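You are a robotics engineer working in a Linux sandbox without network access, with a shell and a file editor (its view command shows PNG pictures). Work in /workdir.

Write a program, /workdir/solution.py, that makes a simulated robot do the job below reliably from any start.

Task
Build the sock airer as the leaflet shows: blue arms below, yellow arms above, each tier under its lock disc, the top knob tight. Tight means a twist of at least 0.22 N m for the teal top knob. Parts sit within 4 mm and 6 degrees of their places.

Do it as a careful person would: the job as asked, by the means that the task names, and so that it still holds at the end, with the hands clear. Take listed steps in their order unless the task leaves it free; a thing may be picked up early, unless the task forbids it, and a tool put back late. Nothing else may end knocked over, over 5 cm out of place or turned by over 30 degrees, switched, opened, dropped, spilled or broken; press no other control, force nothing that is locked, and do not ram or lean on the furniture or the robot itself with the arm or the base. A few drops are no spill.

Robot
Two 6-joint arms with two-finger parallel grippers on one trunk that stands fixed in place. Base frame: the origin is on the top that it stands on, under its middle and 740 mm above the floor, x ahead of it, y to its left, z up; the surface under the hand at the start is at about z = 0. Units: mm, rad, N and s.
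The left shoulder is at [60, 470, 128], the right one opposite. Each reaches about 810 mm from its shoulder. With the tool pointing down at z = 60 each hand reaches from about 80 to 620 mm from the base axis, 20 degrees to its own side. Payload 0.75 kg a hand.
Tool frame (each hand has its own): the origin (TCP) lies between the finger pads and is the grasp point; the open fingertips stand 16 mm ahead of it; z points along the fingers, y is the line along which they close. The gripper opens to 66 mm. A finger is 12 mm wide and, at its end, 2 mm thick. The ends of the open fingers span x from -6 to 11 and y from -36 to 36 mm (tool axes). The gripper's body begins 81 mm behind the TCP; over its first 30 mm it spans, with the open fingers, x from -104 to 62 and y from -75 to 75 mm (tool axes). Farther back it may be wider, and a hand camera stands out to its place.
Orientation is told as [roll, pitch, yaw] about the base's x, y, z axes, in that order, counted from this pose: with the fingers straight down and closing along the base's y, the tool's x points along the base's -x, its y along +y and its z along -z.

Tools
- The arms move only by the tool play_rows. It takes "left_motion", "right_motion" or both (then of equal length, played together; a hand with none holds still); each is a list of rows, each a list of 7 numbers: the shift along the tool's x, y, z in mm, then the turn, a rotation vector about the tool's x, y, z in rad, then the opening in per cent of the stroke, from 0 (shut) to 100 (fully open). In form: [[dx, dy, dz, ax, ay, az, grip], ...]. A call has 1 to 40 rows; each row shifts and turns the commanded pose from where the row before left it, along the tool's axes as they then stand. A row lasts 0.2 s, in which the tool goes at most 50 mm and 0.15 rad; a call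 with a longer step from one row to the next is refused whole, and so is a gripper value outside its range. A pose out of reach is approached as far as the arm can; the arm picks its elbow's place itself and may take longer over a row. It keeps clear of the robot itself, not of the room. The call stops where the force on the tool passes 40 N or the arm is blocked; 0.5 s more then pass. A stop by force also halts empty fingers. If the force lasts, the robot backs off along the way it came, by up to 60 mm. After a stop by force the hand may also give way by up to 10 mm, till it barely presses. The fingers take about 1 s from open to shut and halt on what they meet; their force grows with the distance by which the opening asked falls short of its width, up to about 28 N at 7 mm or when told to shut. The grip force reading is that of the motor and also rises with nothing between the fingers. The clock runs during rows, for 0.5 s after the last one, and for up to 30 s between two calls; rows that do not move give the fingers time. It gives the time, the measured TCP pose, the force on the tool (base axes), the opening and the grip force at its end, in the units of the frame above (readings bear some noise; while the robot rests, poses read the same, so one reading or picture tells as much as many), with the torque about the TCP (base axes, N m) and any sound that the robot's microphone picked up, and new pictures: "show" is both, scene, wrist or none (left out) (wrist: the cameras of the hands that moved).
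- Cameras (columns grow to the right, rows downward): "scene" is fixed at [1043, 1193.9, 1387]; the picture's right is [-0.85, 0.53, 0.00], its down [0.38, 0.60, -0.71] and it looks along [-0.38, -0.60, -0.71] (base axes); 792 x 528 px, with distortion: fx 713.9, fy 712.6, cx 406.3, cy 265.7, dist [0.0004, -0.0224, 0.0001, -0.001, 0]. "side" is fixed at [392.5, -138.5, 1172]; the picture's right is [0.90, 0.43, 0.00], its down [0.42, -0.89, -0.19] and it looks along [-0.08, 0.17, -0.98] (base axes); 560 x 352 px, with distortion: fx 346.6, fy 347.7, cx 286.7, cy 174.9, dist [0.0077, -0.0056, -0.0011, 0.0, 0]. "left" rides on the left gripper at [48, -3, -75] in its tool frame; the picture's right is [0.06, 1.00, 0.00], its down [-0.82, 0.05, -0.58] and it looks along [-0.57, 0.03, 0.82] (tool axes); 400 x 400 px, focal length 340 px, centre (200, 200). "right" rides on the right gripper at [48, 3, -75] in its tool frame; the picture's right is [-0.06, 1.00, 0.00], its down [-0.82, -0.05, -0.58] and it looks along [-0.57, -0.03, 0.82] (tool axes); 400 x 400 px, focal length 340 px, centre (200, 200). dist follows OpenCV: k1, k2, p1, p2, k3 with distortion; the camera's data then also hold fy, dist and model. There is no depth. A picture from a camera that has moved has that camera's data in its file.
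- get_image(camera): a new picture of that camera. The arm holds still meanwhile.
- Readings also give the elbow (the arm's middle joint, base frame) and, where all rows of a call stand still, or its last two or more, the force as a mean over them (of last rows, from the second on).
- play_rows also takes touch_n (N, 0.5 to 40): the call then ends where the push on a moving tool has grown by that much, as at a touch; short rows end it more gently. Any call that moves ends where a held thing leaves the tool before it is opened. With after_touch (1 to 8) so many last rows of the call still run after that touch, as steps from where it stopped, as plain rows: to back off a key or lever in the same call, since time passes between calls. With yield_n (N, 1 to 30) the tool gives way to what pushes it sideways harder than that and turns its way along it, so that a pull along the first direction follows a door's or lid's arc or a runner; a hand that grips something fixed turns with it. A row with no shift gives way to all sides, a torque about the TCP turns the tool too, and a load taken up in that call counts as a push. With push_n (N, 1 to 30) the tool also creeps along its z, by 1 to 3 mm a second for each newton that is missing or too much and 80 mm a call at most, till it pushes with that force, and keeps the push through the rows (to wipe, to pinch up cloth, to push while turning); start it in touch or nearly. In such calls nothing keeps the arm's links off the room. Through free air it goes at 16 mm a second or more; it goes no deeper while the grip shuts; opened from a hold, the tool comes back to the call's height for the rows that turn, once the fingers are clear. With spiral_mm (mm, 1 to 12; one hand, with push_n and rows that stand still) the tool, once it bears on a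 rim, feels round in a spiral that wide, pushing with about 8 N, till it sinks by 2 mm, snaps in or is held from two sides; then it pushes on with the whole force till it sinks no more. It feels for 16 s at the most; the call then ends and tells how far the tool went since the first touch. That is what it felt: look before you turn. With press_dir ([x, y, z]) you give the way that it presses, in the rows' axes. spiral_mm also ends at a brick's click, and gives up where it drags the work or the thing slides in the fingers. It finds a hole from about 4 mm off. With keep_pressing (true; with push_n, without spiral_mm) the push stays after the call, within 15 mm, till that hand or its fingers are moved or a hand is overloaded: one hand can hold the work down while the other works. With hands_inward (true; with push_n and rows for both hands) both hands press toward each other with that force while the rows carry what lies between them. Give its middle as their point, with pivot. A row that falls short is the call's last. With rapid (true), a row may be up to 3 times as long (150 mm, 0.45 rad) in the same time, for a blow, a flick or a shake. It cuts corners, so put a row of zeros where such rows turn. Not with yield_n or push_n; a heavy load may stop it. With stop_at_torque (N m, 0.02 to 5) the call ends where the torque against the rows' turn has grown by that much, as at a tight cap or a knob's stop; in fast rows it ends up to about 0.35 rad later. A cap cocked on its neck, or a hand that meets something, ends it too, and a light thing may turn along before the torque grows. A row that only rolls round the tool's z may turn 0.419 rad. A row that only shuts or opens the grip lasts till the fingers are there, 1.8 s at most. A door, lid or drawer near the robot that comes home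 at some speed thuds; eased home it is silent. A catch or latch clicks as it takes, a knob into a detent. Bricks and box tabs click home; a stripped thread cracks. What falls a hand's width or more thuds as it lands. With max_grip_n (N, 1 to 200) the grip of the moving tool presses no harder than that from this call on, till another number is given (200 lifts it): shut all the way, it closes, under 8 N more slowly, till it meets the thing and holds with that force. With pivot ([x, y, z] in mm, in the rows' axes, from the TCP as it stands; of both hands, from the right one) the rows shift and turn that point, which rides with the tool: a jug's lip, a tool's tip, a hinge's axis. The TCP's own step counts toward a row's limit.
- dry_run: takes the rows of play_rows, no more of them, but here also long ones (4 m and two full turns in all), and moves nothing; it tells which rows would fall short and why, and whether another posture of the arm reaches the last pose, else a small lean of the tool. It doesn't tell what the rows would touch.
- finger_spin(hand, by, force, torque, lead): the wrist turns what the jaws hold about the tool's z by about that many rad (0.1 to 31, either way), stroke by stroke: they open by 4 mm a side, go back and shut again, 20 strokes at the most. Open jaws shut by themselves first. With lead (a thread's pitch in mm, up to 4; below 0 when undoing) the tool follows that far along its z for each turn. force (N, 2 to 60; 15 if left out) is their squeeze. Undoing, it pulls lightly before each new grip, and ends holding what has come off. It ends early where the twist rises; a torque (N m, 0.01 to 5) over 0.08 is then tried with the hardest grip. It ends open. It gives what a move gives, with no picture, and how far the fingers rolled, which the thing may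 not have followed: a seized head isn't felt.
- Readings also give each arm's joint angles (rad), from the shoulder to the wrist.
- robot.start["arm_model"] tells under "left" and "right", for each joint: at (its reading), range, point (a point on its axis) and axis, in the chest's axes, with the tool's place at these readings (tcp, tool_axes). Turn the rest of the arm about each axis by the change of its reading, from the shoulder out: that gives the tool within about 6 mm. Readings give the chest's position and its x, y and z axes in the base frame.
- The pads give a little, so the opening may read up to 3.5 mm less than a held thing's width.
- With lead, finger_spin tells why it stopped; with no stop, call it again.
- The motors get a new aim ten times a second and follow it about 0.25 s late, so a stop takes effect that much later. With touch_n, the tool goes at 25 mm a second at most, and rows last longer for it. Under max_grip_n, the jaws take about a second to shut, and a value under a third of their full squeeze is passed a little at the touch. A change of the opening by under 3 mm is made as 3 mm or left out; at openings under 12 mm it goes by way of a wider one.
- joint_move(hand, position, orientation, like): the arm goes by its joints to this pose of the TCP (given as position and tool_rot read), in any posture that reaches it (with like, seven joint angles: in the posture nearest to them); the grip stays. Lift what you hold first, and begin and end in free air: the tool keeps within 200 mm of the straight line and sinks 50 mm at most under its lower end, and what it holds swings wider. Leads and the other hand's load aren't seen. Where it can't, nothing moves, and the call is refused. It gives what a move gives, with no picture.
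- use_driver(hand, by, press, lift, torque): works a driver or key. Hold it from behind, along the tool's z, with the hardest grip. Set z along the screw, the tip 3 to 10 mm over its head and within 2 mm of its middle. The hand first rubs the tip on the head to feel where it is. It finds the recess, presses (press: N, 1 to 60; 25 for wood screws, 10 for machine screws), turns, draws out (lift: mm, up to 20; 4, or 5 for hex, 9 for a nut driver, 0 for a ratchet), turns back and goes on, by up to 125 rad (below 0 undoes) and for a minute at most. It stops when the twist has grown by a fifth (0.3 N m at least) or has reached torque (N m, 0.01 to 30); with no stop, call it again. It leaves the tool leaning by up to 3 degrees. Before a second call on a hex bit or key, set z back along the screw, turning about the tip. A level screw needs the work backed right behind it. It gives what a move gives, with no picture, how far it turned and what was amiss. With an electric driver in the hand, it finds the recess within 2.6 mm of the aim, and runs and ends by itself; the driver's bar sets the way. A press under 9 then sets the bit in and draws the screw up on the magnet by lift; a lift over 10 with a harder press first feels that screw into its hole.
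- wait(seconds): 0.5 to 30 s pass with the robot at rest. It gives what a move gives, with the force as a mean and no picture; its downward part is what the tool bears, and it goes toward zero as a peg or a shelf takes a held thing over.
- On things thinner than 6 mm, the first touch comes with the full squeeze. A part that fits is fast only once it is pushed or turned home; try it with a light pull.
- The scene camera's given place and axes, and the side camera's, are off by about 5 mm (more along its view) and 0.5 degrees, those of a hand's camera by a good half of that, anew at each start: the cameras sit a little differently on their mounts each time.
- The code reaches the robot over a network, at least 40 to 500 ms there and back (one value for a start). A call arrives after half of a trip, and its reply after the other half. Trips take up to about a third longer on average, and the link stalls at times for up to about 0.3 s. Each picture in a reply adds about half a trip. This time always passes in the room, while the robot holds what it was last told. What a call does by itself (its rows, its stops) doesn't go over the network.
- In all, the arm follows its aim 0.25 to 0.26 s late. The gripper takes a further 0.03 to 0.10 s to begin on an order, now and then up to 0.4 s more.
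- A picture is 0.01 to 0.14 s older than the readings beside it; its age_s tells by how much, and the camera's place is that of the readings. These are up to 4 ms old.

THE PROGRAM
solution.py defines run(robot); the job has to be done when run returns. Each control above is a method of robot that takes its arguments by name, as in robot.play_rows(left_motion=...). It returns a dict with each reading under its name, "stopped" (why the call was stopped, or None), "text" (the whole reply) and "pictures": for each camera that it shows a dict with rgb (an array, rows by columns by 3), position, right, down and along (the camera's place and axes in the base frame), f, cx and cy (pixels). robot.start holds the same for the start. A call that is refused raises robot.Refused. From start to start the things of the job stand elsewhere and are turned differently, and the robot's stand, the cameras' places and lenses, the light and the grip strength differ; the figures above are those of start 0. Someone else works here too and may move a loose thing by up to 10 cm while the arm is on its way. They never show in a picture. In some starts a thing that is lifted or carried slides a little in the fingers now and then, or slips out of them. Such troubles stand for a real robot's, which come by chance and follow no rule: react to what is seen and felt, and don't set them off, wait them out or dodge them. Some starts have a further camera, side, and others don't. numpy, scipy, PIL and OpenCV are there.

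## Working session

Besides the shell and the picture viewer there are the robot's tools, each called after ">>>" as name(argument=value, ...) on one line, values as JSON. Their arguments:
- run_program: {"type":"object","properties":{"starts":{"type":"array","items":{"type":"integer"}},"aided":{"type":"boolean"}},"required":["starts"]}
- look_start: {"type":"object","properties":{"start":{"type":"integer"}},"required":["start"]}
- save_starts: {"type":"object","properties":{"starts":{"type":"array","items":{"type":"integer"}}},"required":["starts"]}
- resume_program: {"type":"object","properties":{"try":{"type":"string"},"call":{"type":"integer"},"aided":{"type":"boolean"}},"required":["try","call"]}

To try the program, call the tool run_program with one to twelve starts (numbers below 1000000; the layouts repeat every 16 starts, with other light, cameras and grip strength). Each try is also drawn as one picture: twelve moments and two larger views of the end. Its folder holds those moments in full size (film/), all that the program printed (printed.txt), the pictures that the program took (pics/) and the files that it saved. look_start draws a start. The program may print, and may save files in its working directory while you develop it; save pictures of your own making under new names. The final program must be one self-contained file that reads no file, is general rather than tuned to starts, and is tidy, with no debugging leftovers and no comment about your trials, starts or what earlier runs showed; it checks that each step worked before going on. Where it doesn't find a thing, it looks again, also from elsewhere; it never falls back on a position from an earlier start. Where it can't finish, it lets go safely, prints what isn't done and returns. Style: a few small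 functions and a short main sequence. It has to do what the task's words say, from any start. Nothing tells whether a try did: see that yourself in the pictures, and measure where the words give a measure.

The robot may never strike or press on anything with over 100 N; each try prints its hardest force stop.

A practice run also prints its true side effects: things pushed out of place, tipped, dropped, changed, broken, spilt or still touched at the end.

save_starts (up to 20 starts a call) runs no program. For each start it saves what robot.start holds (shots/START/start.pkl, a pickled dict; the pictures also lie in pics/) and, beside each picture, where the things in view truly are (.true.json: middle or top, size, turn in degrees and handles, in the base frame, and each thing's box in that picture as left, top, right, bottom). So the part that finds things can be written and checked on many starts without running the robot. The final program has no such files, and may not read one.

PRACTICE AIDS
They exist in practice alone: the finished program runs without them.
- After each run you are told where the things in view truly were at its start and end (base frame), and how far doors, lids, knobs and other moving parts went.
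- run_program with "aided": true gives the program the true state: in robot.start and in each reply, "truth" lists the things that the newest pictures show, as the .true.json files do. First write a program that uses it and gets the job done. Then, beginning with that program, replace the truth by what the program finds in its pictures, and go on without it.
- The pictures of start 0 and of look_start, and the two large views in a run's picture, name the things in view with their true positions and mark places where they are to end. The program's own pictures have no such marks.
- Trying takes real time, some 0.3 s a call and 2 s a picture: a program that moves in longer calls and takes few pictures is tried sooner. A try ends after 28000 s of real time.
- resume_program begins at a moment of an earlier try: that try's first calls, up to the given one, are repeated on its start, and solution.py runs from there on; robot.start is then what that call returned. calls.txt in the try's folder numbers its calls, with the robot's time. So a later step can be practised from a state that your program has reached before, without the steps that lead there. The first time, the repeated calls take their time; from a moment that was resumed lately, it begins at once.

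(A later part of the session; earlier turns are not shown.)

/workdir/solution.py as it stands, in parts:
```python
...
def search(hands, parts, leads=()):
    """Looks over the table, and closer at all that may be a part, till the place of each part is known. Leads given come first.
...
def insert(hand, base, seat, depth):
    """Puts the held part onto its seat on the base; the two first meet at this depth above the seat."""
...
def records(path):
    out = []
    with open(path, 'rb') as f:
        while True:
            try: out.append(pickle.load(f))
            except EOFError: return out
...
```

```bash
cd /workdir && python - <<'E'
import sys,glob,re; sys.path.insert(0,'.')
import solution as S, numpy as np
for run,ns in (('030_start43',(401,417)),('030_start45',(97,)),('030_start41',(501,))):
    R=[r for r in S.records('runs/%s/rec.pkl'%run) if not isinstance(r[2],str)]
    for n in ns:
        print(run,[(k,R[k][0],R[k][2].get('left_grip_width'),R[k][2].get('left_finger_force'),R[k][2].get('right_grip_width')) for k in (n-1,n)])
W={}
for f in glob.glob('runs/0[23]*_start*/notes.txt'):
    name=None
    for l in open(f):
        m=re.search(r'PLAN (.*) (left|right) ',l)
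        if m: name=m[1]
        if '] lifted' in l: W.setdefault(name,[]).append(float(l.split()[-1]))
for k,v in W.items(): print(k,len(v),np.percentile(v,[0,2,10,50,90,98,100]).round(1))
E
```

```text
030_start43 [(400, 'play_rows', 66.0, 0.0, 17.8), (401, 'play_rows', 54.9, 32.4, 17.8)]
030_start43 [(416, 'play_rows', 63.9, 0.0, 17.8), (417, 'play_rows', 54.9, 33.3, 17.8)]
030_start45 [(96, 'play_rows', 66.0, 0.0, 66.0), (97, 'play_rows', 54.8, 28.9, 66.0)]
030_start41 [(500, 'play_rows', 22.3, 0.1, 57.0), (501, 'get_image', None, None, None)]
hub 116 [55.9 55.9 56.  56.8 57.1 57.2 57.2]
lock disc 145 [55.  55.  55.1 56.5 56.9 57.  57. ]
dish 51 [40.2 40.3 40.6 41.  41.3 41.4 41.4]
long pole 49 [13.1 13.1 13.1 13.3 13.4 13.6 13.6]
blue arm 268 [ 0.   8.7  8.7  8.8  9.   9.  11.1]
short pole 44 [ 6.3 12.1 13.  13.2 13.3 13.6 14.5]
yellow arm 245 [ 0.   8.7  8.7  8.8  9.   9.1 11.4]
knob 79 [30.4 30.4 30.6 32.2 32.8 33.  33. ]
```

```bash
cd /workdir && wc -l src/* && cat src/p6b_locate.py
```

```text
  110 src/p1_math.py
  131 src/p2_shapes.py
  292 src/p3_world.py
  206 src/p4_hand.py
  128 src/p5_plan.py
  217 src/p6_find.py
  104 src/p6b_locate.py
  404 src/p7_skills.py
  184 src/p8_main.py
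 1776 total

# ---------------------------------------------------------------- finding a part that has fallen or been moved

def rests(shape):
    """The ways in which a shape may come to rest: its turn, how far it may tip about x and y, and points that show from above."""
    first, upright = shape.solids[0], np.eye(3)
    if shape.period > np.pi:
        points = [line((-6, 0, 5), (2 * first.half[0] - 3, 0, 5), 8), line((0, 0, 0), (0, 0, -22), 5)]
        points += [line(peg.middle + 28 * Z, peg.middle - 12 * Z, 9) for peg in shape.flanks]
        return [(upright, (2, 0.2), np.vstack(points)[:, :3])]
    if shape.colour:
        return [(upright, (0, 0), np.outer([shape.edges[0][0, 2]], Z))]
    return [(upright, (0, 0), np.outer([2 * first.half[2], 2 * first.half[2], shape.top], Z)),
            (spin(1, np.pi / 2) @ spin(2, SIXTH / 2), (0, 0.05), line(0 * Z, shape.top * Z, 10)[:, :3])]


def blobs(view, shape):
    """A map of the spots and ridges that have the shape's colour and thickness and belong to nothing known, with the camera's pose."""
    camera, colour = view.camera, shape.colour or 'pale'
    known = [apply(inv(camera.parent.pose()) @ thing.pose(), solid.skin) for thing in view.belief.near(camera.place(), camera.place(), 350)
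             if (thing.shape.colour or 'pale') == colour for solid in thing.shape.solids]
    shown = ~(view.mask | camera.cover(known, 5))
    found, size = likeness(view, colour) * shown, 0.5 * (shape.solids[0].radius or 5)
    return (cv2.GaussianBlur(found, (0, 0), size) - cv2.GaussianBlur(found, (0, 0), 3 * size) - 0.08) * shown, camera, camera.pose()


def best_rest(shape, maps, ruled_out, turn, tip, points):
    """How well each map shows the pose of this kind that explains them best, and that pose.
    It is sought by its place, height over the table, tips and yaw."""
    centre, corners = points.mean(0), shape.skin[ConvexHull(shape.skin).vertices]

    def poses(state):
        T = np.tile(np.eye(4), (len(state), 1, 1))
        T[:, :3, :3] = R = spin(2, state[:, 5]) @ spin(1, state[:, 4]) @ spin(0, state[:, 3]) @ turn
        T[:, :3, 3] = np.c_[state[:, :2] - (R @ centre)[:, :2], abs(state[:, 2]) - (R[:, 2] @ corners.T).min(1)]
        return T

    def fits(state):
        placed = apply(poses(state), points)
        banned = np.any([other.distance(placed.mean(1)) < 0 for other in ruled_out], 0) | (state[:, :2].clip(*TABLE) != state[:, :2]).any(1)
        shown = [cv2.remap(found, camera.project(placed, eye).astype(np.float32), None, cv2.INTER_LINEAR) for found, camera, eye in maps]
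        return np.mean(shown, 2) - banned - abs(state[:, 2]) / 2000

    states = []
    for found, camera, eye in maps:
        odds = found.clip(0).ravel().astype(float) ** 2 + 1e-9
        pixels = np.c_[np.unravel_index(CHANCE.choice(len(odds), 6000, p=odds / odds.sum()), found.shape)[::-1]]
        state = CHANCE.normal(size=(len(pixels), 6)) * [0, 0, 20, *tip, 9]
        state[::5, 2] *= 6
        probes = apply(poses(state), CHANCE.choice(points, (len(state), 1)))[:, 0]
        rays = np.c_[(pixels - camera.centre) / camera.focal, np.ones(len(pixels))] @ eye[:3, :3].T
        state[:, :2] = (eye[:3, 3] + rays * ((probes[:, 2:] - eye[2, 3]) / rays[:, 2:]) - probes)[:, :2]
        states.append(state[np.argsort(-fits(state).sum(0))[:600 // len(maps)]])
    state = np.vstack(states)
    for size in np.geomspace(1, 0.06, 30):
        tries = state[:, None] + CHANCE.normal(size=(len(state), 10, 6)) * [6, 6, 6, tip[0] / 6, tip[1] / 3, 0.1] * np.linspace(0, size, 10)[:, None]
        scores = fits(tries.reshape(-1, 6)).sum(0).reshape(len(state), -1)
        state = tries[np.arange(len(state)), scores.argmax(1)][np.argsort(-scores.max(1))[:int(20 + 0.85 * len(state))]]
    return fits(state[:1])[:, 0], poses(state[:1])[0]


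def verify(hands, part, T):
    """Whether pictures from several sides in a row bear out that the part rests about at T; it may lean on something."""
    hexed, middle = part.shape.period == SIXTH, pose(part.shape.solids[0].middle)
    doubt = spread(5, [2, 2, 20 * (T[2, 2] > 0.7)] if hexed else [5, 5, 5 * (part.shape.period > 0)])
    wide = spread([3, 3, 7], [18, 18 * (part.shape.period < np.pi), 0]) if part.shape.colour else spread(3, 2)
    part.belief.fixtures.append(Fixture(part.shape, T))
    streak = 0
    for k in range(7):
        if streak == 0:
            part.put(T, 0)
        point = middle_of(part.shape, part.pose()) + 60 * Z * (not part.shape.colour) * T[2, 2]
        view = glance(hands, point, np.clip(270 - 0.4 * point[2], 135, 230), 25 * DEG, 2.4 * k + part.failures)
        seen = view and confirm(view, part, *((0 * doubt, wide / 5) if streak else (doubt, wide)), middle)
        streak = streak + 1 if seen else streak * (streak > 1)
        if streak == 3 or k - streak >= 2 + (k > 1 and part.score[0] > 0.4):
            break
    part.belief.fixtures.pop()
    return streak >= 2


def locate(hands, part):
    """Finds a part however it lies: where it was to rest, or else farther and farther round its last place."""
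    point = last = middle_of(part.shape, part.pose()) * [1, 1, 0] + 20 * Z
    rest = part.pose() if part.rest is None else part.rest
    if norm((middle_of(part.shape, rest) - last)[:2]) < 40 and verify(hands, part, rest):
        return part.belief.things.append(part)
    maps, ruled_out, follows, explored = [], [ROOM], 0, 0
    for k in range(36):
        if view := glance(hands, point, 380, 22 * DEG * (k > 0), 2.4 * k if k else None):
            maps = maps[-7:] + [blobs(view, part.shape)]
        if maps:
            fits, T = max((best_rest(part.shape, maps, ruled_out, *rest) for rest in rests(part.shape)), key=lambda best: best[0].sum())
            point, follows = middle_of(part.shape, T), follows + 1
            note('LOCATE', fits, point, np.arccos(T[2, 2]) / DEG)
            if (fits > 0.1).sum() > 2:
                if verify(hands, part, T):
                    return part.belief.things.append(part)
                ruled_out.append(drum(25, 0, 400, at=point[:2]))
        if not maps or fits.sum() < 0.15 or follows > 3:
            follows, explored = 0, explored + 1
            point = (last + spin(2, 2.4 * explored) @ X * 100 * explored ** 0.5).clip([-50, -550, 0], [480, 550, 99])
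    part.put(pose(last), 0)
    raise Trouble('cannot find the ' + part.name)
```

```bash
cd /workdir && cat src/p7_skills.py
```

```text
# ---------------------------------------------------------------- taking and placing

PAD = np.array([3, 0, 12.0])
RISE = 45
TAB = 20.5
TWIST = 0.33
LEANS = np.array([-30, -20, -10, 0, 10, 20, 30, 40, 50]) * DEG


def copies(shape):
    """The turns that leave a shape as it was."""
    return np.array([pose(turn=angle * Z) for angle in np.arange(0, 6.28, shape.period or 15 * DEG)])


@functools.cache
def grasps(shape):
    """Ways to hold a shape: the tool's poses in its frame, and what each costs."""
    def clear(lean):
        return 1.2 + 4.5 * np.cos(lean) + 5.1 * abs(np.sin(lean))

    if shape.period > np.pi:
        ways = [((out, 0, shape.grip), tool_turn(yaw, lean), lean, out / 40 + 0.4 * (yaw == 0))
                for out, yaw, lean in itertools.product((16, 24, 34, 46, 60, 82), (np.pi, 0), LEANS)]
        ways += [((out, side * (clear(lean) - 5), 4), spin(0, -side * np.pi / 2) @ tool_turn(yaw, lean), lean, 1 + 0.5 * (out < 30))
                 for out, side, yaw, lean in itertools.product((16, 57), (1, -1), (np.pi, 0), LEANS[1:6:2])]
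        ways += [((0, 3 * side, -15), spin(0, -side * angle * DEG) @ tool_turn(-side * facing * np.pi / 2, 0), 0, 1)
                 for side in (1, -1) for angle, facing in ((40, 1), (45, 1), (50, 1), (55, 1), (50, -1), (55, -1), (135, 1), (135, -1))]
    elif shape.colour:
        ways = [((0, 0, max(shape.grip, clear(lean))), tool_turn(yaw, lean), lean, 0)
                for yaw in (np.arange(4) * 15 * DEG if shape is HUB else [SIXTH / 2]) for lean in LEANS]
    else:
        ways = [((0, 0, shape.grip if lean < 35 * DEG else 2 * shape.solids[0].half[2] + 18), tool_turn(SIXTH / 2, lean), lean, 0)
                for lean in (*LEANS, 70 * DEG, 100 * DEG)]
    return (np.array([pose(place, turn) @ pose(-PAD) for place, turn, _, _ in ways]),
            np.array([cost + 2 * (lean - 0.15) ** 2 for _, _, lean, cost in ways]))


def opening_for(shape):
    return min(66, shape.width + 15)


def ease(hand, part, T, heights, opening, least):
    """For each grasp: the least strain of holding the part at T and above it, and the turn of the part that gives it."""
    turns, poses = copies(part.shape), grasps(part.shape)[0]
    tools = (T @ turns[:, None] @ poses).reshape(-1, 4, 4)
    cost = np.zeros(len(tools))
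    for height in heights:
        ok = np.isfinite(cost)
        cost[ok] += strain(hand, raised(tools[ok], height), opening, least - min(part.failures, 6) / 2, skip=[part], load=False) / len(heights)
    cost = cost.reshape(len(turns), -1)
    if part.shape is KNOB and T[2, 3] > 100:
        cost = sum(np.roll(cost, k, 0) for k in range(-2, 3)) / 3
    return cost.min(0), turns[cost.argmin(0)]


def taking(hand, part, start):
    return ease(hand, part, start, (5, RISE), opening_for(part.shape), 3)


def placing(hand, part, goal, depth):
    return ease(hand, part, goal, (5, depth + 20), min(66, part.shape.width + 8), 2)


def plan(hands, part, start, goal, depth=20):
    """The best hand and grasp for taking a part from a start to a goal, with their cost and the turn of the goal that goes with them."""
    poses, costs = grasps(part.shape)
    plans = []
    for hand in hands:
        (at_start, start_turns), (at_goal, goal_turns) = taking(hand, part, start), placing(hand, part, goal, depth)
        k = np.argmin(total := costs + at_start + at_goal + CHANCE.uniform(0, 0.4 * part.failures, len(costs)))
        plans.append((total[k], hand, start_turns[k] @ poses[k], goal_turns[k] @ inv(start_turns[k])))
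    return min(plans, key=lambda plan: plan[0])


def best_arm(hands, arms, goals):
    """The arm for the first goal, such that the other arms can still go to the other goals."""
    at_start = np.array([[taking(hand, arm, arm.pose())[0] for hand in hands] for arm in arms])
    at_goal = np.array([[placing(hand, arms[0], goal, TAB)[0] for hand in hands] for goal in goals])
    table = (at_goal[:, None] + at_start + grasps(arms[0].shape)[1]).min((2, 3)).clip(0, 50)
    table[0] += 0.02 * np.arange(len(arms))
    return arms[linear_sum_assignment(table)[1][0]]


def astray(part):
    """How far a part that rests somewhere may be from where it is thought to be, along and about the base's axes."""
    return spread([4, 4, 0.3], [0.3, 0.3, 15 if part.shape.period == SIXTH and part.pose()[2, 2] > 0.7 else 3 * (part.shape.period > 0)])


def grab(hand, part, grasp):
    """Looks at a part from close by and grips it."""
    hand.opening = 66
    travel(hand, raised(part.pose() @ grasp, 60))
    for height, share in ((28, 1), (14, 0.2)):
        if not confirm(hand.look(), part, share * astray(part), astray(part), level(part.pose())):
            raise Trouble('the %s is not where it was' % part.name)
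        hand.opening = opening_for(part.shape)
        hand.reach(raised(part.pose() @ grasp, height), 1.5)
    hand.reach(part.pose() @ grasp, 1.3, 8, PAD, 1)
    show(hand, 'at grasp', part.pose() @ grasp)
    if norm(hand.miss(part.pose() @ grasp, PAD)) > 6:
        raise Trouble('the fingers do not get to the ' + part.name)
    hand.grip(0)
    if abs(hand.width - part.shape.width) > 3:
        raise Trouble('the fingers missed the %s' % part.name)
    part.hold, part.homes, part.rest = grasp @ pose(PAD), [(part.local(), part.parent)] * 2, part.pose()
    miss = inv(hand.pose() @ pose(PAD)) @ part.pose() @ part.hold
    part.put(pose(PAD + miss[:3, 3] * [1, 0, 1], turn_of(miss) * Y) @ inv(part.hold), spread([0.7, 0.3, 0.7], [0.4, 0.5, 0.7]) * (1 + (part.failures > 0)), hand, part.hold)
    hand.held = part


def lift(hand, rise=RISE):
    hand.glide(raised(hand.pose(), rise), 15)
    show(hand, 'lifted')
    check_hold(hand, hand.look())


def measure_hold(hand, view, jolted=False):
    """Measures how the held part sits between the fingers; tells whether it is there. One that cannot be seen is only felt."""
    part = hand.held
    was = part.local(); 0 and note()
    part.loosen(spread([1.2 * (part.shape.period > np.pi), 0, 0], 0))
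    seen = confirm(view, part, spread([0.3, 0, 0.3], [0, 4 if jolted else 0.5, 0]), spread([4, 0.5, 7], [0.5, 8, 1]), part.hold)
    d = inv(was @ part.hold) @ part.local() @ part.hold; note('HOLD', part.name, d[:3, 3], turn_of(d) / DEG)
    return (seen or part.score[1] < 20) and abs(hand.width - part.shape.width) < 3.5


def check_hold(hand, *how):
    if not measure_hold(hand, *how):
        raise Trouble('lost hold of the ' + hand.held.name)


def peek(hand, T, thing):
    """A picture from a pose near T at which the held part hides little of the thing."""
    part, yaw = hand.held, np.arctan2(T[1, 0], T[0, 0])
    shifts = np.array(list(itertools.product(np.arange(-60, 31, 10), np.arange(-50, 51, 10), (0, 20, 45, 80))), float)
    poses = np.array([moved(T, shift) for shift in shifts @ spin(2, yaw).T])
    eyes, points = poses @ hand.camera.local(), apply(thing.pose(), thing.shape.edges[-1][:, :3])
    shown = clear_of(hand.camera.cover(hand.fingers()), hand.camera.project(points, eyes))
    back, wider = inv(poses @ part.local()), points + 2 * unit((points - thing.place()) * [1, 1, 0])
    shown &= ~part.shape.hides(apply(back, wider), (back @ eyes)[:, None, :3, 3])
    cost = strain(hand, poses, hand.width, 6) + 5 * (1 - shown.mean(1)) + norm(shifts, axis=1) / 60
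    if np.isinf(cost.min()):
        raise Trouble('no place to look from')
    note('peek', shifts[cost.argmin()], shown.mean(1)[cost.argmin()])
    travel(hand, poses[cost.argmin()])
    return hand.look()


def let_go(hand, rise):
    hand.held = None
    hand.grip(min(66, hand.width + 9))
    hand.glide(raised(back := hand.pose() @ pose(-14 * Z), rise - 10), 12, via=back)


def lower(hand, goal, depth):
    """Lowers the held part from above its guides, wriggling where it sticks; returns how far above the goal it has stopped."""
    back, tip = inv(hand.held.local()), apply(hand.held.local(), hand.held.shape.skin.min(0) * Z * (hand.held.shape.period > np.pi) / 2)

    def height():
        return hand.miss(goal @ back, tip)[2]

    for stage, within in ((depth + 15, 4), (depth + 9, 4), (depth + 3.5, 0.7)):
        hand.reach(raised(goal, stage) @ back, within, 6, tip, 0.2)
        note('   stage', stage, hand.miss(raised(goal, stage) @ back, tip))
    wriggles, twist = 0, 2 * DEG * (hand.held.shape.period > 0)
    while stage > -3 and wriggles < 3:
        stage = max(min(stage, height()) - (8 if stage > depth - 14 else 20), -3)
        hand.glide(raised(goal, stage) @ back, 5)
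        note('   stage %.1f' % stage, hand.miss(raised(goal, stage) @ back, tip), hand.force)
        while height() > max(stage + 4.5, 3) and wriggles < 3:
            wriggles, stage, angles = wriggles + 1, height() - 6, np.linspace(0, 4 * np.pi, 17)[1:]
            swing = np.sin(angles / 4) * (0.8 + 0.7 * wriggles)
            hand.follow([moved(goal, [s * np.cos(a), s * np.sin(a), stage], s * np.sin(1.5 * a) * twist * Z) @ back for a, s in zip(angles, swing)])
            note('   WRIGGLE %.1f' % stage, hand.miss(raised(goal, stage) @ back, tip), hand.force)
    return height()


def guides_of(base):
    """The base and its nearest neighbours, which help to tell where it is."""
    return [base] + [thing for thing in base.belief.things if thing is base.parent or thing.parent is base and thing.shape.period < np.pi][-2:]


def insert(hand, base, seat, depth):
    """Puts the held part onto its seat on the base; the two first meet at this depth above the seat."""
    part = hand.held
    for attempt in range(4):
        above = raised(base.pose() @ seat, depth + 20) @ inv(part.local())
        view = peek(hand, above, base)
        check_hold(hand, view, attempt > 0)
        seen = confirm(view, base, spread([0.3, 0.3, 0.1], [0.2, 0.2, 0.5]), spread([4, 4, 0.5], [0.5, 0.5, 8]))
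        if not (view.see(guides_of(base)[1:], 0.6) or seen or base.score[1] < 20):
            raise Trouble('the %s is not where it was' % base.name)
        travel(hand, raised(base.pose() @ seat, depth + 20) @ inv(part.local()))
        part.rest = base.pose() @ seat
        left = lower(hand, part.rest, depth)
        if left < 3 and part.shape is not KNOB and measure_hold(hand, hand.look()):
            left = (part.place() - apply(base.pose(), seat[:3, 3]))[2] - 0.5
        if left < 3:
            break
        hand.glide(raised(hand.pose(), depth + 20 - left), 6)
    else:
        raise Trouble('the %s does not go in' % part.name)
    note('SEATED', part.name, left, attempt)


def release(hand, base, seat, depth):
    """Lets go of a part on its seat, and looks whether it has stayed there."""
    part, arm = hand.held, hand.held.shape.period > np.pi
    droop = pose(9 * X, 2.5 * DEG * Y) @ pose(-9 * X) if arm else np.eye(4)
    part.put(seat @ droop, spread([0.5, 0.5, 0.7], [0.5, 1.5 if arm else 0.5, 2 * (part.shape.period > 0)]), base)
    let_go(hand, max(depth + 10, 50))
    seen = hand.look().see([part] + guides_of(base))
    d = inv(seat @ droop) @ part.local(); note('RESULT', part.name, d[:3, 3], turn_of(d) / DEG)
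    if part not in seen or gap(part.local(), seat)[0] > 4:
        raise Trouble('the %s has not stayed on its seat' % part.name)


def swing(hand, goal):
    """The angles between which the hand can turn the held part about its axis at the goal."""
    ends, skip = [], [thing for thing in hand.belief.things if thing.shape in (DISC, SHORT_POLE)]
    for angles in np.outer([1, -1], np.arange(25)) * 5 * DEG:
        poses = np.array([goal @ pose(turn=angle * Z) @ inv(hand.held.local()) for angle in angles])
        cost = strain(hand, poses, 44, 2, skip=skip, load=False)
        ends.append(angles[np.cumprod(cost[1:] < max(1.3, cost[0] + 0.6)).sum()])
    return ends


def screw(hand, seat):
    """Turns the knob down its thread, stroke by stroke, until it bears the twist beyond what the wrist's friction reads."""
    knob, goal = hand.held, seat @ pose(turn=yaw_of(inv(seat) @ hand.held.pose()) * Z)
    back, (first, last), knob.homes, wrings = inv(knob.local()), swing(hand, goal), [], 0

    def turn(start, end, **options):
        height = max(0, 6 - 0.2 * sum(angle for angle, _ in knob.strokes)) - (end < start - 2 * DEG)
        angles = np.linspace(start, end, 2 + int(abs(end - start) / (5 * DEG)))[1:]
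        stopped = hand.follow([raised(goal, height) @ pose(turn=angle * Z) @ back for angle in angles], **options)
        return stopped, yaw_of(inv(goal) @ knob.pose())

    note('swing', first / DEG, last / DEG)
    turn(0, first)
    while len(knob.strokes) < 120 and first - last > 32 * DEG:
        stopped, angle = turn(first, last + 12 * DEG, learn=0.2, stop_at_torque=0.25)
        knob.strokes.append((first - angle, hand.torque[2]))
        turned, idle, twists = np.sum(knob.strokes, 0)[0], np.median(knob.strokes, 0)[1], [0, 0]
        note('stroke', turned / DEG, stopped, hand.miss(goal @ pose(turn=angle * Z) @ back, PAD), hand.force, hand.torque, hand.width)
        for aim in angle - np.arange(1, 13) * DEG if stopped or hand.torque[2] > idle + 0.12 else ():
            _, angle = turn(aim + DEG, aim)
            twists.append(hand.torque[2] - idle)
            note('   wring', angle / DEG, hand.torque, hand.force, hand.width)
            if np.mean(twists[-3:]) > max(TWIST - 0.015 * wrings, 0.25):
                if turned < 5 * np.pi:
                    raise Trouble('the knob jams on its thread')
                turn(angle, angle + 18 * DEG)
                note('   eased', yaw_of(inv(goal) @ hand.held.pose()) / DEG, hand.torque)
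                turn(angle + 18 * DEG, angle + 13 * DEG)
                return
        wrings += max(twists) > 0.15
        hand.grip(44)
        turn(angle, first, learn=0.4)
        hand.grip(0)
        if abs(hand.width - KNOB.width) > 3.5:
            raise Trouble('lost hold of the knob')
    raise Trouble('the knob does not get tight')


def leave(hand, T):
    """Lets go of a part that rests as it would at T, but for its place and yaw."""
    part, here = hand.held, hand.held.pose()
    T = moved(T, (here - T)[:3, 3] * [1, 1, 0], yaw_of(here @ inv(T)) * Z)
    part.put(T, astray(part) / 2, about=level(T))
    part.rest = T
    let_go(hand, RISE)
    if not confirm(hand.look(), part, spread(0, 0), astray(part), level(T)):
        raise Trouble('the %s is not where it was put' % part.name)


def set_down(hand, T):
    """Lowers the held part to rest at T, or till it bears on the table."""
    back = inv(hand.held.local())
    travel(hand, raised(T, 40) @ back)
    hand.reach(raised(T, 22) @ back, 1.5, 8, PAD, 0.5)
    for stage in (14, 8, 3, -2):
        if hand.glide(aim := raised(T, stage) @ back, 4) or hand.miss(aim, PAD)[2] > 4:
            break
    show(hand, 'set down', T @ back)
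    leave(hand, T)


def pick(hands, part, goal, depth):
    """Grips the part so that it can go to the goal; returns the hand and the turn of the goal that suits it."""
    for hand in hands:
        if not hand.aim_known:
            park(hand)
    cost, hand, grasp, turn = plan(hands, part, part.pose(), goal, depth)
    note('PLAN', part.name, hand.side, cost, grasp[:3, 3], np.arccos(-grasp[2, 2]) / DEG, grasp[:3, 0])
    if np.isinf(cost):
        raise Trouble('no way to move the ' + part.name)
    grab(hand, part, grasp)
    return hand, turn


def move(hands, part, goal):
    hand, turn = pick(hands, part, goal, 20)
    lift(hand)
    set_down(hand, goal @ turn)


def slide(hands, part, goal):
    """Slides a part that is too heavy to carry over the table, bearing a little of its weight."""
    hand, _ = pick(hands, part, goal, 20)
    aim = raised(hand.pose(), 4)
    for _ in range(12):
        shift, turn = (goal[:3, 3] - part.place()) * [1, 1, 0], wrap(yaw_of(goal) - yaw_of(part.pose()), part.shape.period)
        share = min(0.8, 20 / (norm(shift) + 1), 0.15 / (abs(turn) + 0.01))
        if norm(shift) < 5 and abs(turn) < 1.5 * DEG or gap(aim, hand.pose())[0] > 45:
            break
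        last, aim = aim, moved(aim, share * shift, share * turn * Z)
        hand.follow([between(last, aim, k / 5) for k in range(1, 6)])
        show(hand, 'slid', aim)
    hand.glide(raised(hand.pose(), 1))
    show(hand, 'eased')
    leave(hand, goal)


def room_at(belief, points, skip):
    """How far points over the table are from everything that stands on it."""
    solids = [(inv(thing.pose()), solid) for thing in belief.things + belief.fixtures if thing not in skip for solid in thing.shape.solids]
    columns = points[..., None, :] * [1, 1, 0] + np.outer([12, 30], Z)
    return np.min([solid.distance(apply(back, columns)).min(-1) for back, solid in solids if solid is not ROOM.solids[0]], 0)


def sides(shape):
    """The turns with which a shape lies on its side."""
    return [spin(0, np.pi / 2), spin(0, -np.pi / 2)] if shape.period > np.pi else [rest[0] for rest in rests(shape)[1:]]


def free_spots(part, turn, site=None):
    """Some poses on the table, turned thus and by any yaw, that are clear of other things; the nearest come first.
    Those that are to stay free of the airer on its site keep more room."""
    belief, skin = part.belief, part.shape.skin @ turn.T
    marks = [middle_of(thing.shape, thing.pose()) for thing in belief.things + belief.fixtures[1:]]
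    spots = np.array([pose((x, y, -skin[:, 2].min()), spin(2, CHANCE.uniform(0, 7)) @ turn) for x in range(-60, 500, 12) for y in range(-480, 481, 12)])
    rim = apply(spots, part.shape.skin[ConvexHull(skin[:, :2]).vertices[::1 + int(part.shape.solids[0].radius / 15)]])
    rim = np.concatenate([rim, (rim + np.roll(rim, 1, 1)) / 2, rim.mean(1, keepdims=True)], 1)
    ok = np.any([rim[..., 0] < x + 25 - 0.1 * abs(rim[..., 1] - y) for x, y, _ in marks], 0).all(1)
    if site is not None:
        ok &= (norm((rim - site)[..., :2], axis=2) > 230).all(1)
    spots = spots[ok][room_at(belief, rim[ok], [part]).min(1) > (20 if site is None else 32)]
    order = np.argsort(norm(spots[:, :3, 3] - part.place(), axis=1))
    return spots[order[np.unique((np.linspace(0, 0.99, 90) ** 2 * len(order)).astype(int))[:len(order)]]]


def best_spot(hands, part, goal, site):
    """A free pose on the table to which the part can be taken, and from which it can go on to the goal or else be stood up."""
    for turns in ([np.eye(3)], lying := sides(part.shape)):
        options = []
        for turn in turns:
            for k, spot in enumerate(free_spots(part, turn, site)):
                onward = pose((*spot[:2, 3], -part.shape.skin[:, 2].min()), yaw_of(spot) * Z) if turns is lying else goal
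                if np.isfinite(cost := plan(hands, part, part.pose(), spot)[0]):
                    options.append((cost + plan(hands, part, spot, onward)[0] + k / 60, len(options), spot))
        if options and np.isfinite(min(options)[0]):
            return min(options)[2]
    raise Trouble('no way to move the ' + part.name)


def spot_for_held(hand):
    """A free pose on the table for what the hand holds, upright if the hold allows that."""
    part = hand.held
    for turn in [np.eye(3), *sides(part.shape), part.pose()[:3, :3]]:
        spots = free_spots(part, turn)
        cost = sum(strain(hand, raised(spots, height) @ inv(part.local()), opening_for(part.shape), 3, load=False) for height in (5, RISE))
        if np.isfinite(cost).any():
            return spots[np.argmin(cost + np.linspace(0, 1, len(spots)))]
    raise Trouble('no place to put the ' + part.name)


def put_aside(hands, part, goal, site=None):
    move(hands, part, best_spot(hands, part, goal, site))


def mount(hands, part, base, seat, depth):
    """Takes a part to its seat, by way of the table if no grasp suits both ends. After a slip it may be on its guides already."""
    if part.failures > 1:
        align(hands, base)
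    off = inv(base.pose() @ seat) @ part.pose()
    guided = norm(off[:2, 3]) < 5 and off[2, 3] < depth + 5 and off[2, 2] > 0.9
    if guided and off[2, 3] < 3 and part.shape is not KNOB:
        return part.put(seat @ off, spread(0.7, 1), base)
    for _ in range(0 if guided else 2):
        if np.isinf(plan(hands, part, part.pose(), base.pose() @ seat, depth)[0]):
            put_aside(hands, part, base.pose() @ seat)
    hand, turn = pick(hands, part, base.pose() @ seat, depth)
    if part.shape is not KNOB:
        lift(hand, max(RISE, guided * (depth + 20 - off[2, 3])))
        insert(hand, base, seat @ turn, depth)
    else:
        if not guided:
            lift(hand)
            insert(hand, base, raised(seat @ turn, 6), depth - 6)
            part.strokes = []
        screw(hand, base.pose() @ seat)
    release(hand, base, seat @ turn, depth)
```

```bash
cd /workdir && cat src/p8_main.py; cat dev/ck.sh dev/final.sh dev/ed.py dev/ex12.py
```

```text
# ---------------------------------------------------------------- the job

KIT = (('foot', FOOT, 1), ('dish', DISH, 1), ('long pole', LONG_POLE, 1), ('short pole', SHORT_POLE, 1), ('hub', HUB, 2), ('lock disc', DISC, 2),
       ('knob', KNOB, 1), ('blue arm', BLUE_ARM, 6), ('yellow arm', YELLOW_ARM, 6), ('pole holder', HOLDER, 1))
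SMALL = (HUB, DISC, KNOB)


def two_hands(robot):
    belief = Belief()
    hands = [Hand(robot, belief, side) for side in ('left', 'right')]
    hands[0].other, hands[1].other = hands[::-1]
    return hands


def survey(hands, kit):
    """Finds all the parts."""
    belief = hands[0].belief
    belief.fixtures = [Fixture(ROOM), Fixture(UNSEEN)]
    for hand in hands:
        hand.jump(raised(hand.pose(), 270 - hand.pose()[2, 3]))
    for hand in hands:
        park(hand)
    search(hands, sum(kit.values(), []))
    belief.fixtures.pop()
    for shape in (BLUE_ARM, YELLOW_ARM):
        orient(hands, kit[shape])
        slab = Shape([], [Solid((-10, -30, -50), (2 * shape.solids[0].half[0], 30, -26))])
        belief.fixtures += [Fixture(slab, arm.pose()) for arm in kit[shape]]


def leaflet(hands, kit):
    """The leaflet's steps: the part, what it goes on, its seat there and the depth of the fit."""
    (foot,), (dish,), (long,), (short,) = (kit[shape] for shape in (FOOT, DISH, LONG_POLE, SHORT_POLE))
    yield dish, foot, pose(22 * Z), 40
    for tier, (pole, base, height, shape) in enumerate(((long, foot, 34, BLUE_ARM), (short, long, 160, YELLOW_ARM))):
        hub, body, end = kit[HUB][tier], pole.shape.solids[0].half[2] * 2, pole.shape.top
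        yield pole, base, pose(height * Z), base.shape.top + 2 - height
        yield hub, pole, pose(body * Z), end + 2 - body
        while arms := [arm for arm in kit[shape] if arm.parent is not hub]:
            slots = free_slots(hands, hub, kit[shape])
            yield best_arm(hands, arms, [hub.pose() @ slot for slot in slots]), hub, slots[0], TAB
        yield kit[DISC][tier], pole, pose((body + 35) * Z), end + 2 - body - 35
    yield kit[KNOB][0], short, pose(132 * Z), 14


def free_slots(hands, hub, arms):
    """The hub's empty slots; those farthest from the hand that brings the arms come first."""
    slots = [pose(turn=k * SIXTH * Z) @ pose((18.85, 0, 25.5)) for k in range(6)]
    slots = [slot for slot in slots if not any(arm.parent is hub and gap(arm.local(), slot)[0] < 9 for arm in arms)]
    shoulder = min((hand.links.shoulder for hand in hands), key=lambda shoulder: sum(norm(shoulder - arm.place()) for arm in arms))
    return sorted(slots, key=lambda slot: -norm(apply(hub.pose(), slot[:3, 3]) - shoulder))


def nearest_first(kit, point):
    for parts in kit.values():
        parts.sort(key=lambda part: norm((part.place() - point)[:2]))


def in_the_way(kit, point):
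    """The small parts that would lie under the airer at this point."""
    swept = kit[FOOT][0].belief.near(kit[FOOT][0].place(), point, 70)
    return [part for shape in SMALL for part in kit[shape] if norm((part.place() - point)[:2]) < (160 if part is kit[HUB][0] else 245)
            or part in swept and norm(part.place() - point) < norm(part.place() - kit[FOOT][0].place()) + 20]


def rehearse(hands, kit, site):
    """What it would cost to build the airer with its foot at this pose."""
    belief, parts = hands[0].belief, sum(kit.values(), [])
    state, things, places = belief.state(), belief.things, [(part.base, part.parent) for part in parts]
    nearest_first(kit, site[:3, 3])
    costs = [0.3 * len(in_the_way(kit, site[:3, 3]))]
    belief.things = [thing for thing in belief.things if thing.shape not in SMALL]
    kit[FOOT][0].put(site, 0)
    for part, base, seat, depth in leaflet(hands, kit):
        if part.shape in SMALL:
            belief.things.append(part)
        else:
            costs.append(min(12, plan(hands, part, part.pose(), base.pose() @ seat, depth)[0]))
        part.put(seat, 0, base)
    belief.go_back(state)
    belief.things = things
    for part, (base, parent) in zip(parts, places):
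        part.base, part.parent = base, parent
    note('site', site[:2, 3], round(yaw_of(site) / DEG), np.round(costs, 1), sum(costs))
    return sum(costs)


def choose_site(hands, kit):
    """The pose of the foot at which both hands can best reach all that they have to."""
    here, skip = kit[FOOT][0].pose(), kit[FOOT] + [part for shape in SMALL for part in kit[shape]]
    points = [np.array([x, y, 0.0]) for x in (175, 205) for y in (-40, -10, 20, 50, 80)]
    sites = [here] + [pose(point, SIXTH / 2 * Z) for point in points if room_at(hands[0].belief, point, skip) > 115]
    site = min(sites, key=lambda site: rehearse(hands, kit, site) + 1.5 * (site is not here))
    nearest_first(kit, site[:3, 3])
    return site


def free_hand(hand):
    """Puts down what the hand still holds, or else lets go, and draws back. Tells whether a part was put down."""
    part = hand.held
    if part and part.homes and abs(hand.width - part.shape.width) < 3.5:
        local, parent = part.homes.pop()
        hand.glide(raised(hand.pose(), 20))
        if parent:
            insert(hand, parent, local, 26)
            release(hand, parent, local, 26)
        else:
            set_down(hand, local if part.shape in (FOOT, DISH) else spot_for_held(hand))
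        return True
    if part:
        part.put(part.pose(), 0)
        let_go(hand, 50)
    elif not hand.parked:
        hand.grip(min(66, hand.width + 9))
        hand.glide(raised(hand.pose(), 30))
    return False


def recover(hands, part):
    """After a step has failed: frees the hands and finds the part again."""
    if not any([free_hand(hand) for hand in hands]):
        part.belief.things = [thing for thing in part.belief.things if thing is not part]
        note('GONE', part.name, part.place())
        if part.shape is FOOT:
            search(hands, [part], [(0.5, FOOT, part.pose())])
        else:
            locate(hands, part)
        note('FOUND', part.place(), np.arccos(part.pose()[2, 2]) / DEG); tshow(part.name.split()[-1])


def persist(action, hands, part, *how):
    """Does something with a part; if that fails, finds the part anew and tries again."""
    for part.failures in range(10):
        try:
            if part.failures:
                recover(hands, part)
            return action(hands, part, *how)
        except Trouble as trouble:
            note('TROUBLE', trouble); tshow(None)
            print('Trouble:', trouble)
    raise Trouble('gave up on the ' + part.name)


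def prepare(hands, kit):
    """Clears a site for the airer and stands the foot there."""
    foot = kit[FOOT][0]
    persist(inspect, hands, foot)
    site = choose_site(hands, kit)
    for part in in_the_way(kit, site[:3, 3]):
        persist(put_aside, hands, part, raised(site, 200), site[:3, 3])
    for _ in range(3):
        note('FOOT', foot.place(), yaw_of(foot.pose()) / DEG, site[:3, 3], yaw_of(site) / DEG); tshow('foot')
        if norm(foot.place() - site[:3, 3]) > 9 or abs(wrap(yaw_of(foot.pose()) - yaw_of(site), SIXTH)) > 5 * DEG:
            persist(slide, hands, foot, site)
            persist(inspect, hands, foot)
    align(hands, foot)


def withdraw(hands):
    """Leaves both hands empty and clear of the airer."""
    for hand in hands:
        for _ in range(3):
            with contextlib.suppress(Trouble, hand.robot.Refused):
                if hand.held:
                    free_hand(hand)
                if not hand.parked:
                    park(hand)


def run(robot):
    hands, done = two_hands(robot), []
    kit = {shape: [Thing(hands[0].belief, name, shape, np.eye(4), spread(0, 0)) for _ in range(count)] for name, shape, count in KIT}
    try:
        survey(hands, kit)
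        prepare(hands, kit)
        for part, base, seat, depth in leaflet(hands, kit):
            persist(mount, hands, part, base, seat, depth)
            done.append(part)
        print('The airer is built and its knob is tight.')
    except (Trouble, robot.Refused) as trouble:
        left = [part.name for _, shape, _ in KIT[1:-1] for part in kit[shape] if part not in done]
        print('Not finished: %s. Still to be fitted: %s.' % (trouble, ', '.join(left)))
    withdraw(hands)
#!/bin/bash
# ck.sh exfile checkpoint|None extra
cd /workdir; bash dev/build.sh dbg.py $1
if [ "$2" = None ]; then echo "CK=None" >> solution.py; else echo "CK='/workdir/runs/$2.pkl'" >> solution.py; fi
echo "$3" >> solution.py
#!/bin/bash
# the tidy single file
cd /workdir; cat src/p*.py | grep -vE '(^|[ ;])(note|show|tshow)\(' > ${1:-solution.py}
python3 -m py_compile ${1:-solution.py}
def sub(f,a,b):
    s=open(f).read(); assert s.count(a)==1,(f,a,s.count(a)); open(f,'w').write(s.replace(a,b))
def between(f,a,b,new):
    s=open(f).read(); i=s.index(a); j=s.index(b,i) if b else len(s); open(f,'w').write(s[:i]+new+s[j:])
P1,P2,P3,P4,P5,P6,P7,P8=('/workdir/src/p%s.py'%n for n in '1_math 2_shapes 3_world 4_hand 5_plan 6_find 7_skills 8_main'.split())

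def run(robot):
    robot=Recorder(robot); t0=time.process_time()
    try:
        if CK: hands,kit,done=restore(CK,robot)
        else:
            hands=two_hands(robot)
            kit = {shape: [Thing(hands[0].belief, name, shape, np.eye(4), spread(0, 0)) for _ in range(count)] for name, shape, count in KIT}
            survey(hands,kit); done=-1; checkpoint((hands,kit,done))
        if done<0 and LAST>=0:
            prepare(hands,kit); done=0; checkpoint((hands,kit,done)); tshow('foot')
        for s in leaflet(hands,kit):
            if done>=LAST: break
            if s[0].parent is s[1]: continue
            persist(mount,hands,*s); done+=1; checkpoint((hands,kit,done))
        note('DONE')
    except Trouble as e: print(e); note('FAILED',e)
    withdraw(hands)
    note('cpu',time.process_time()-t0)
```

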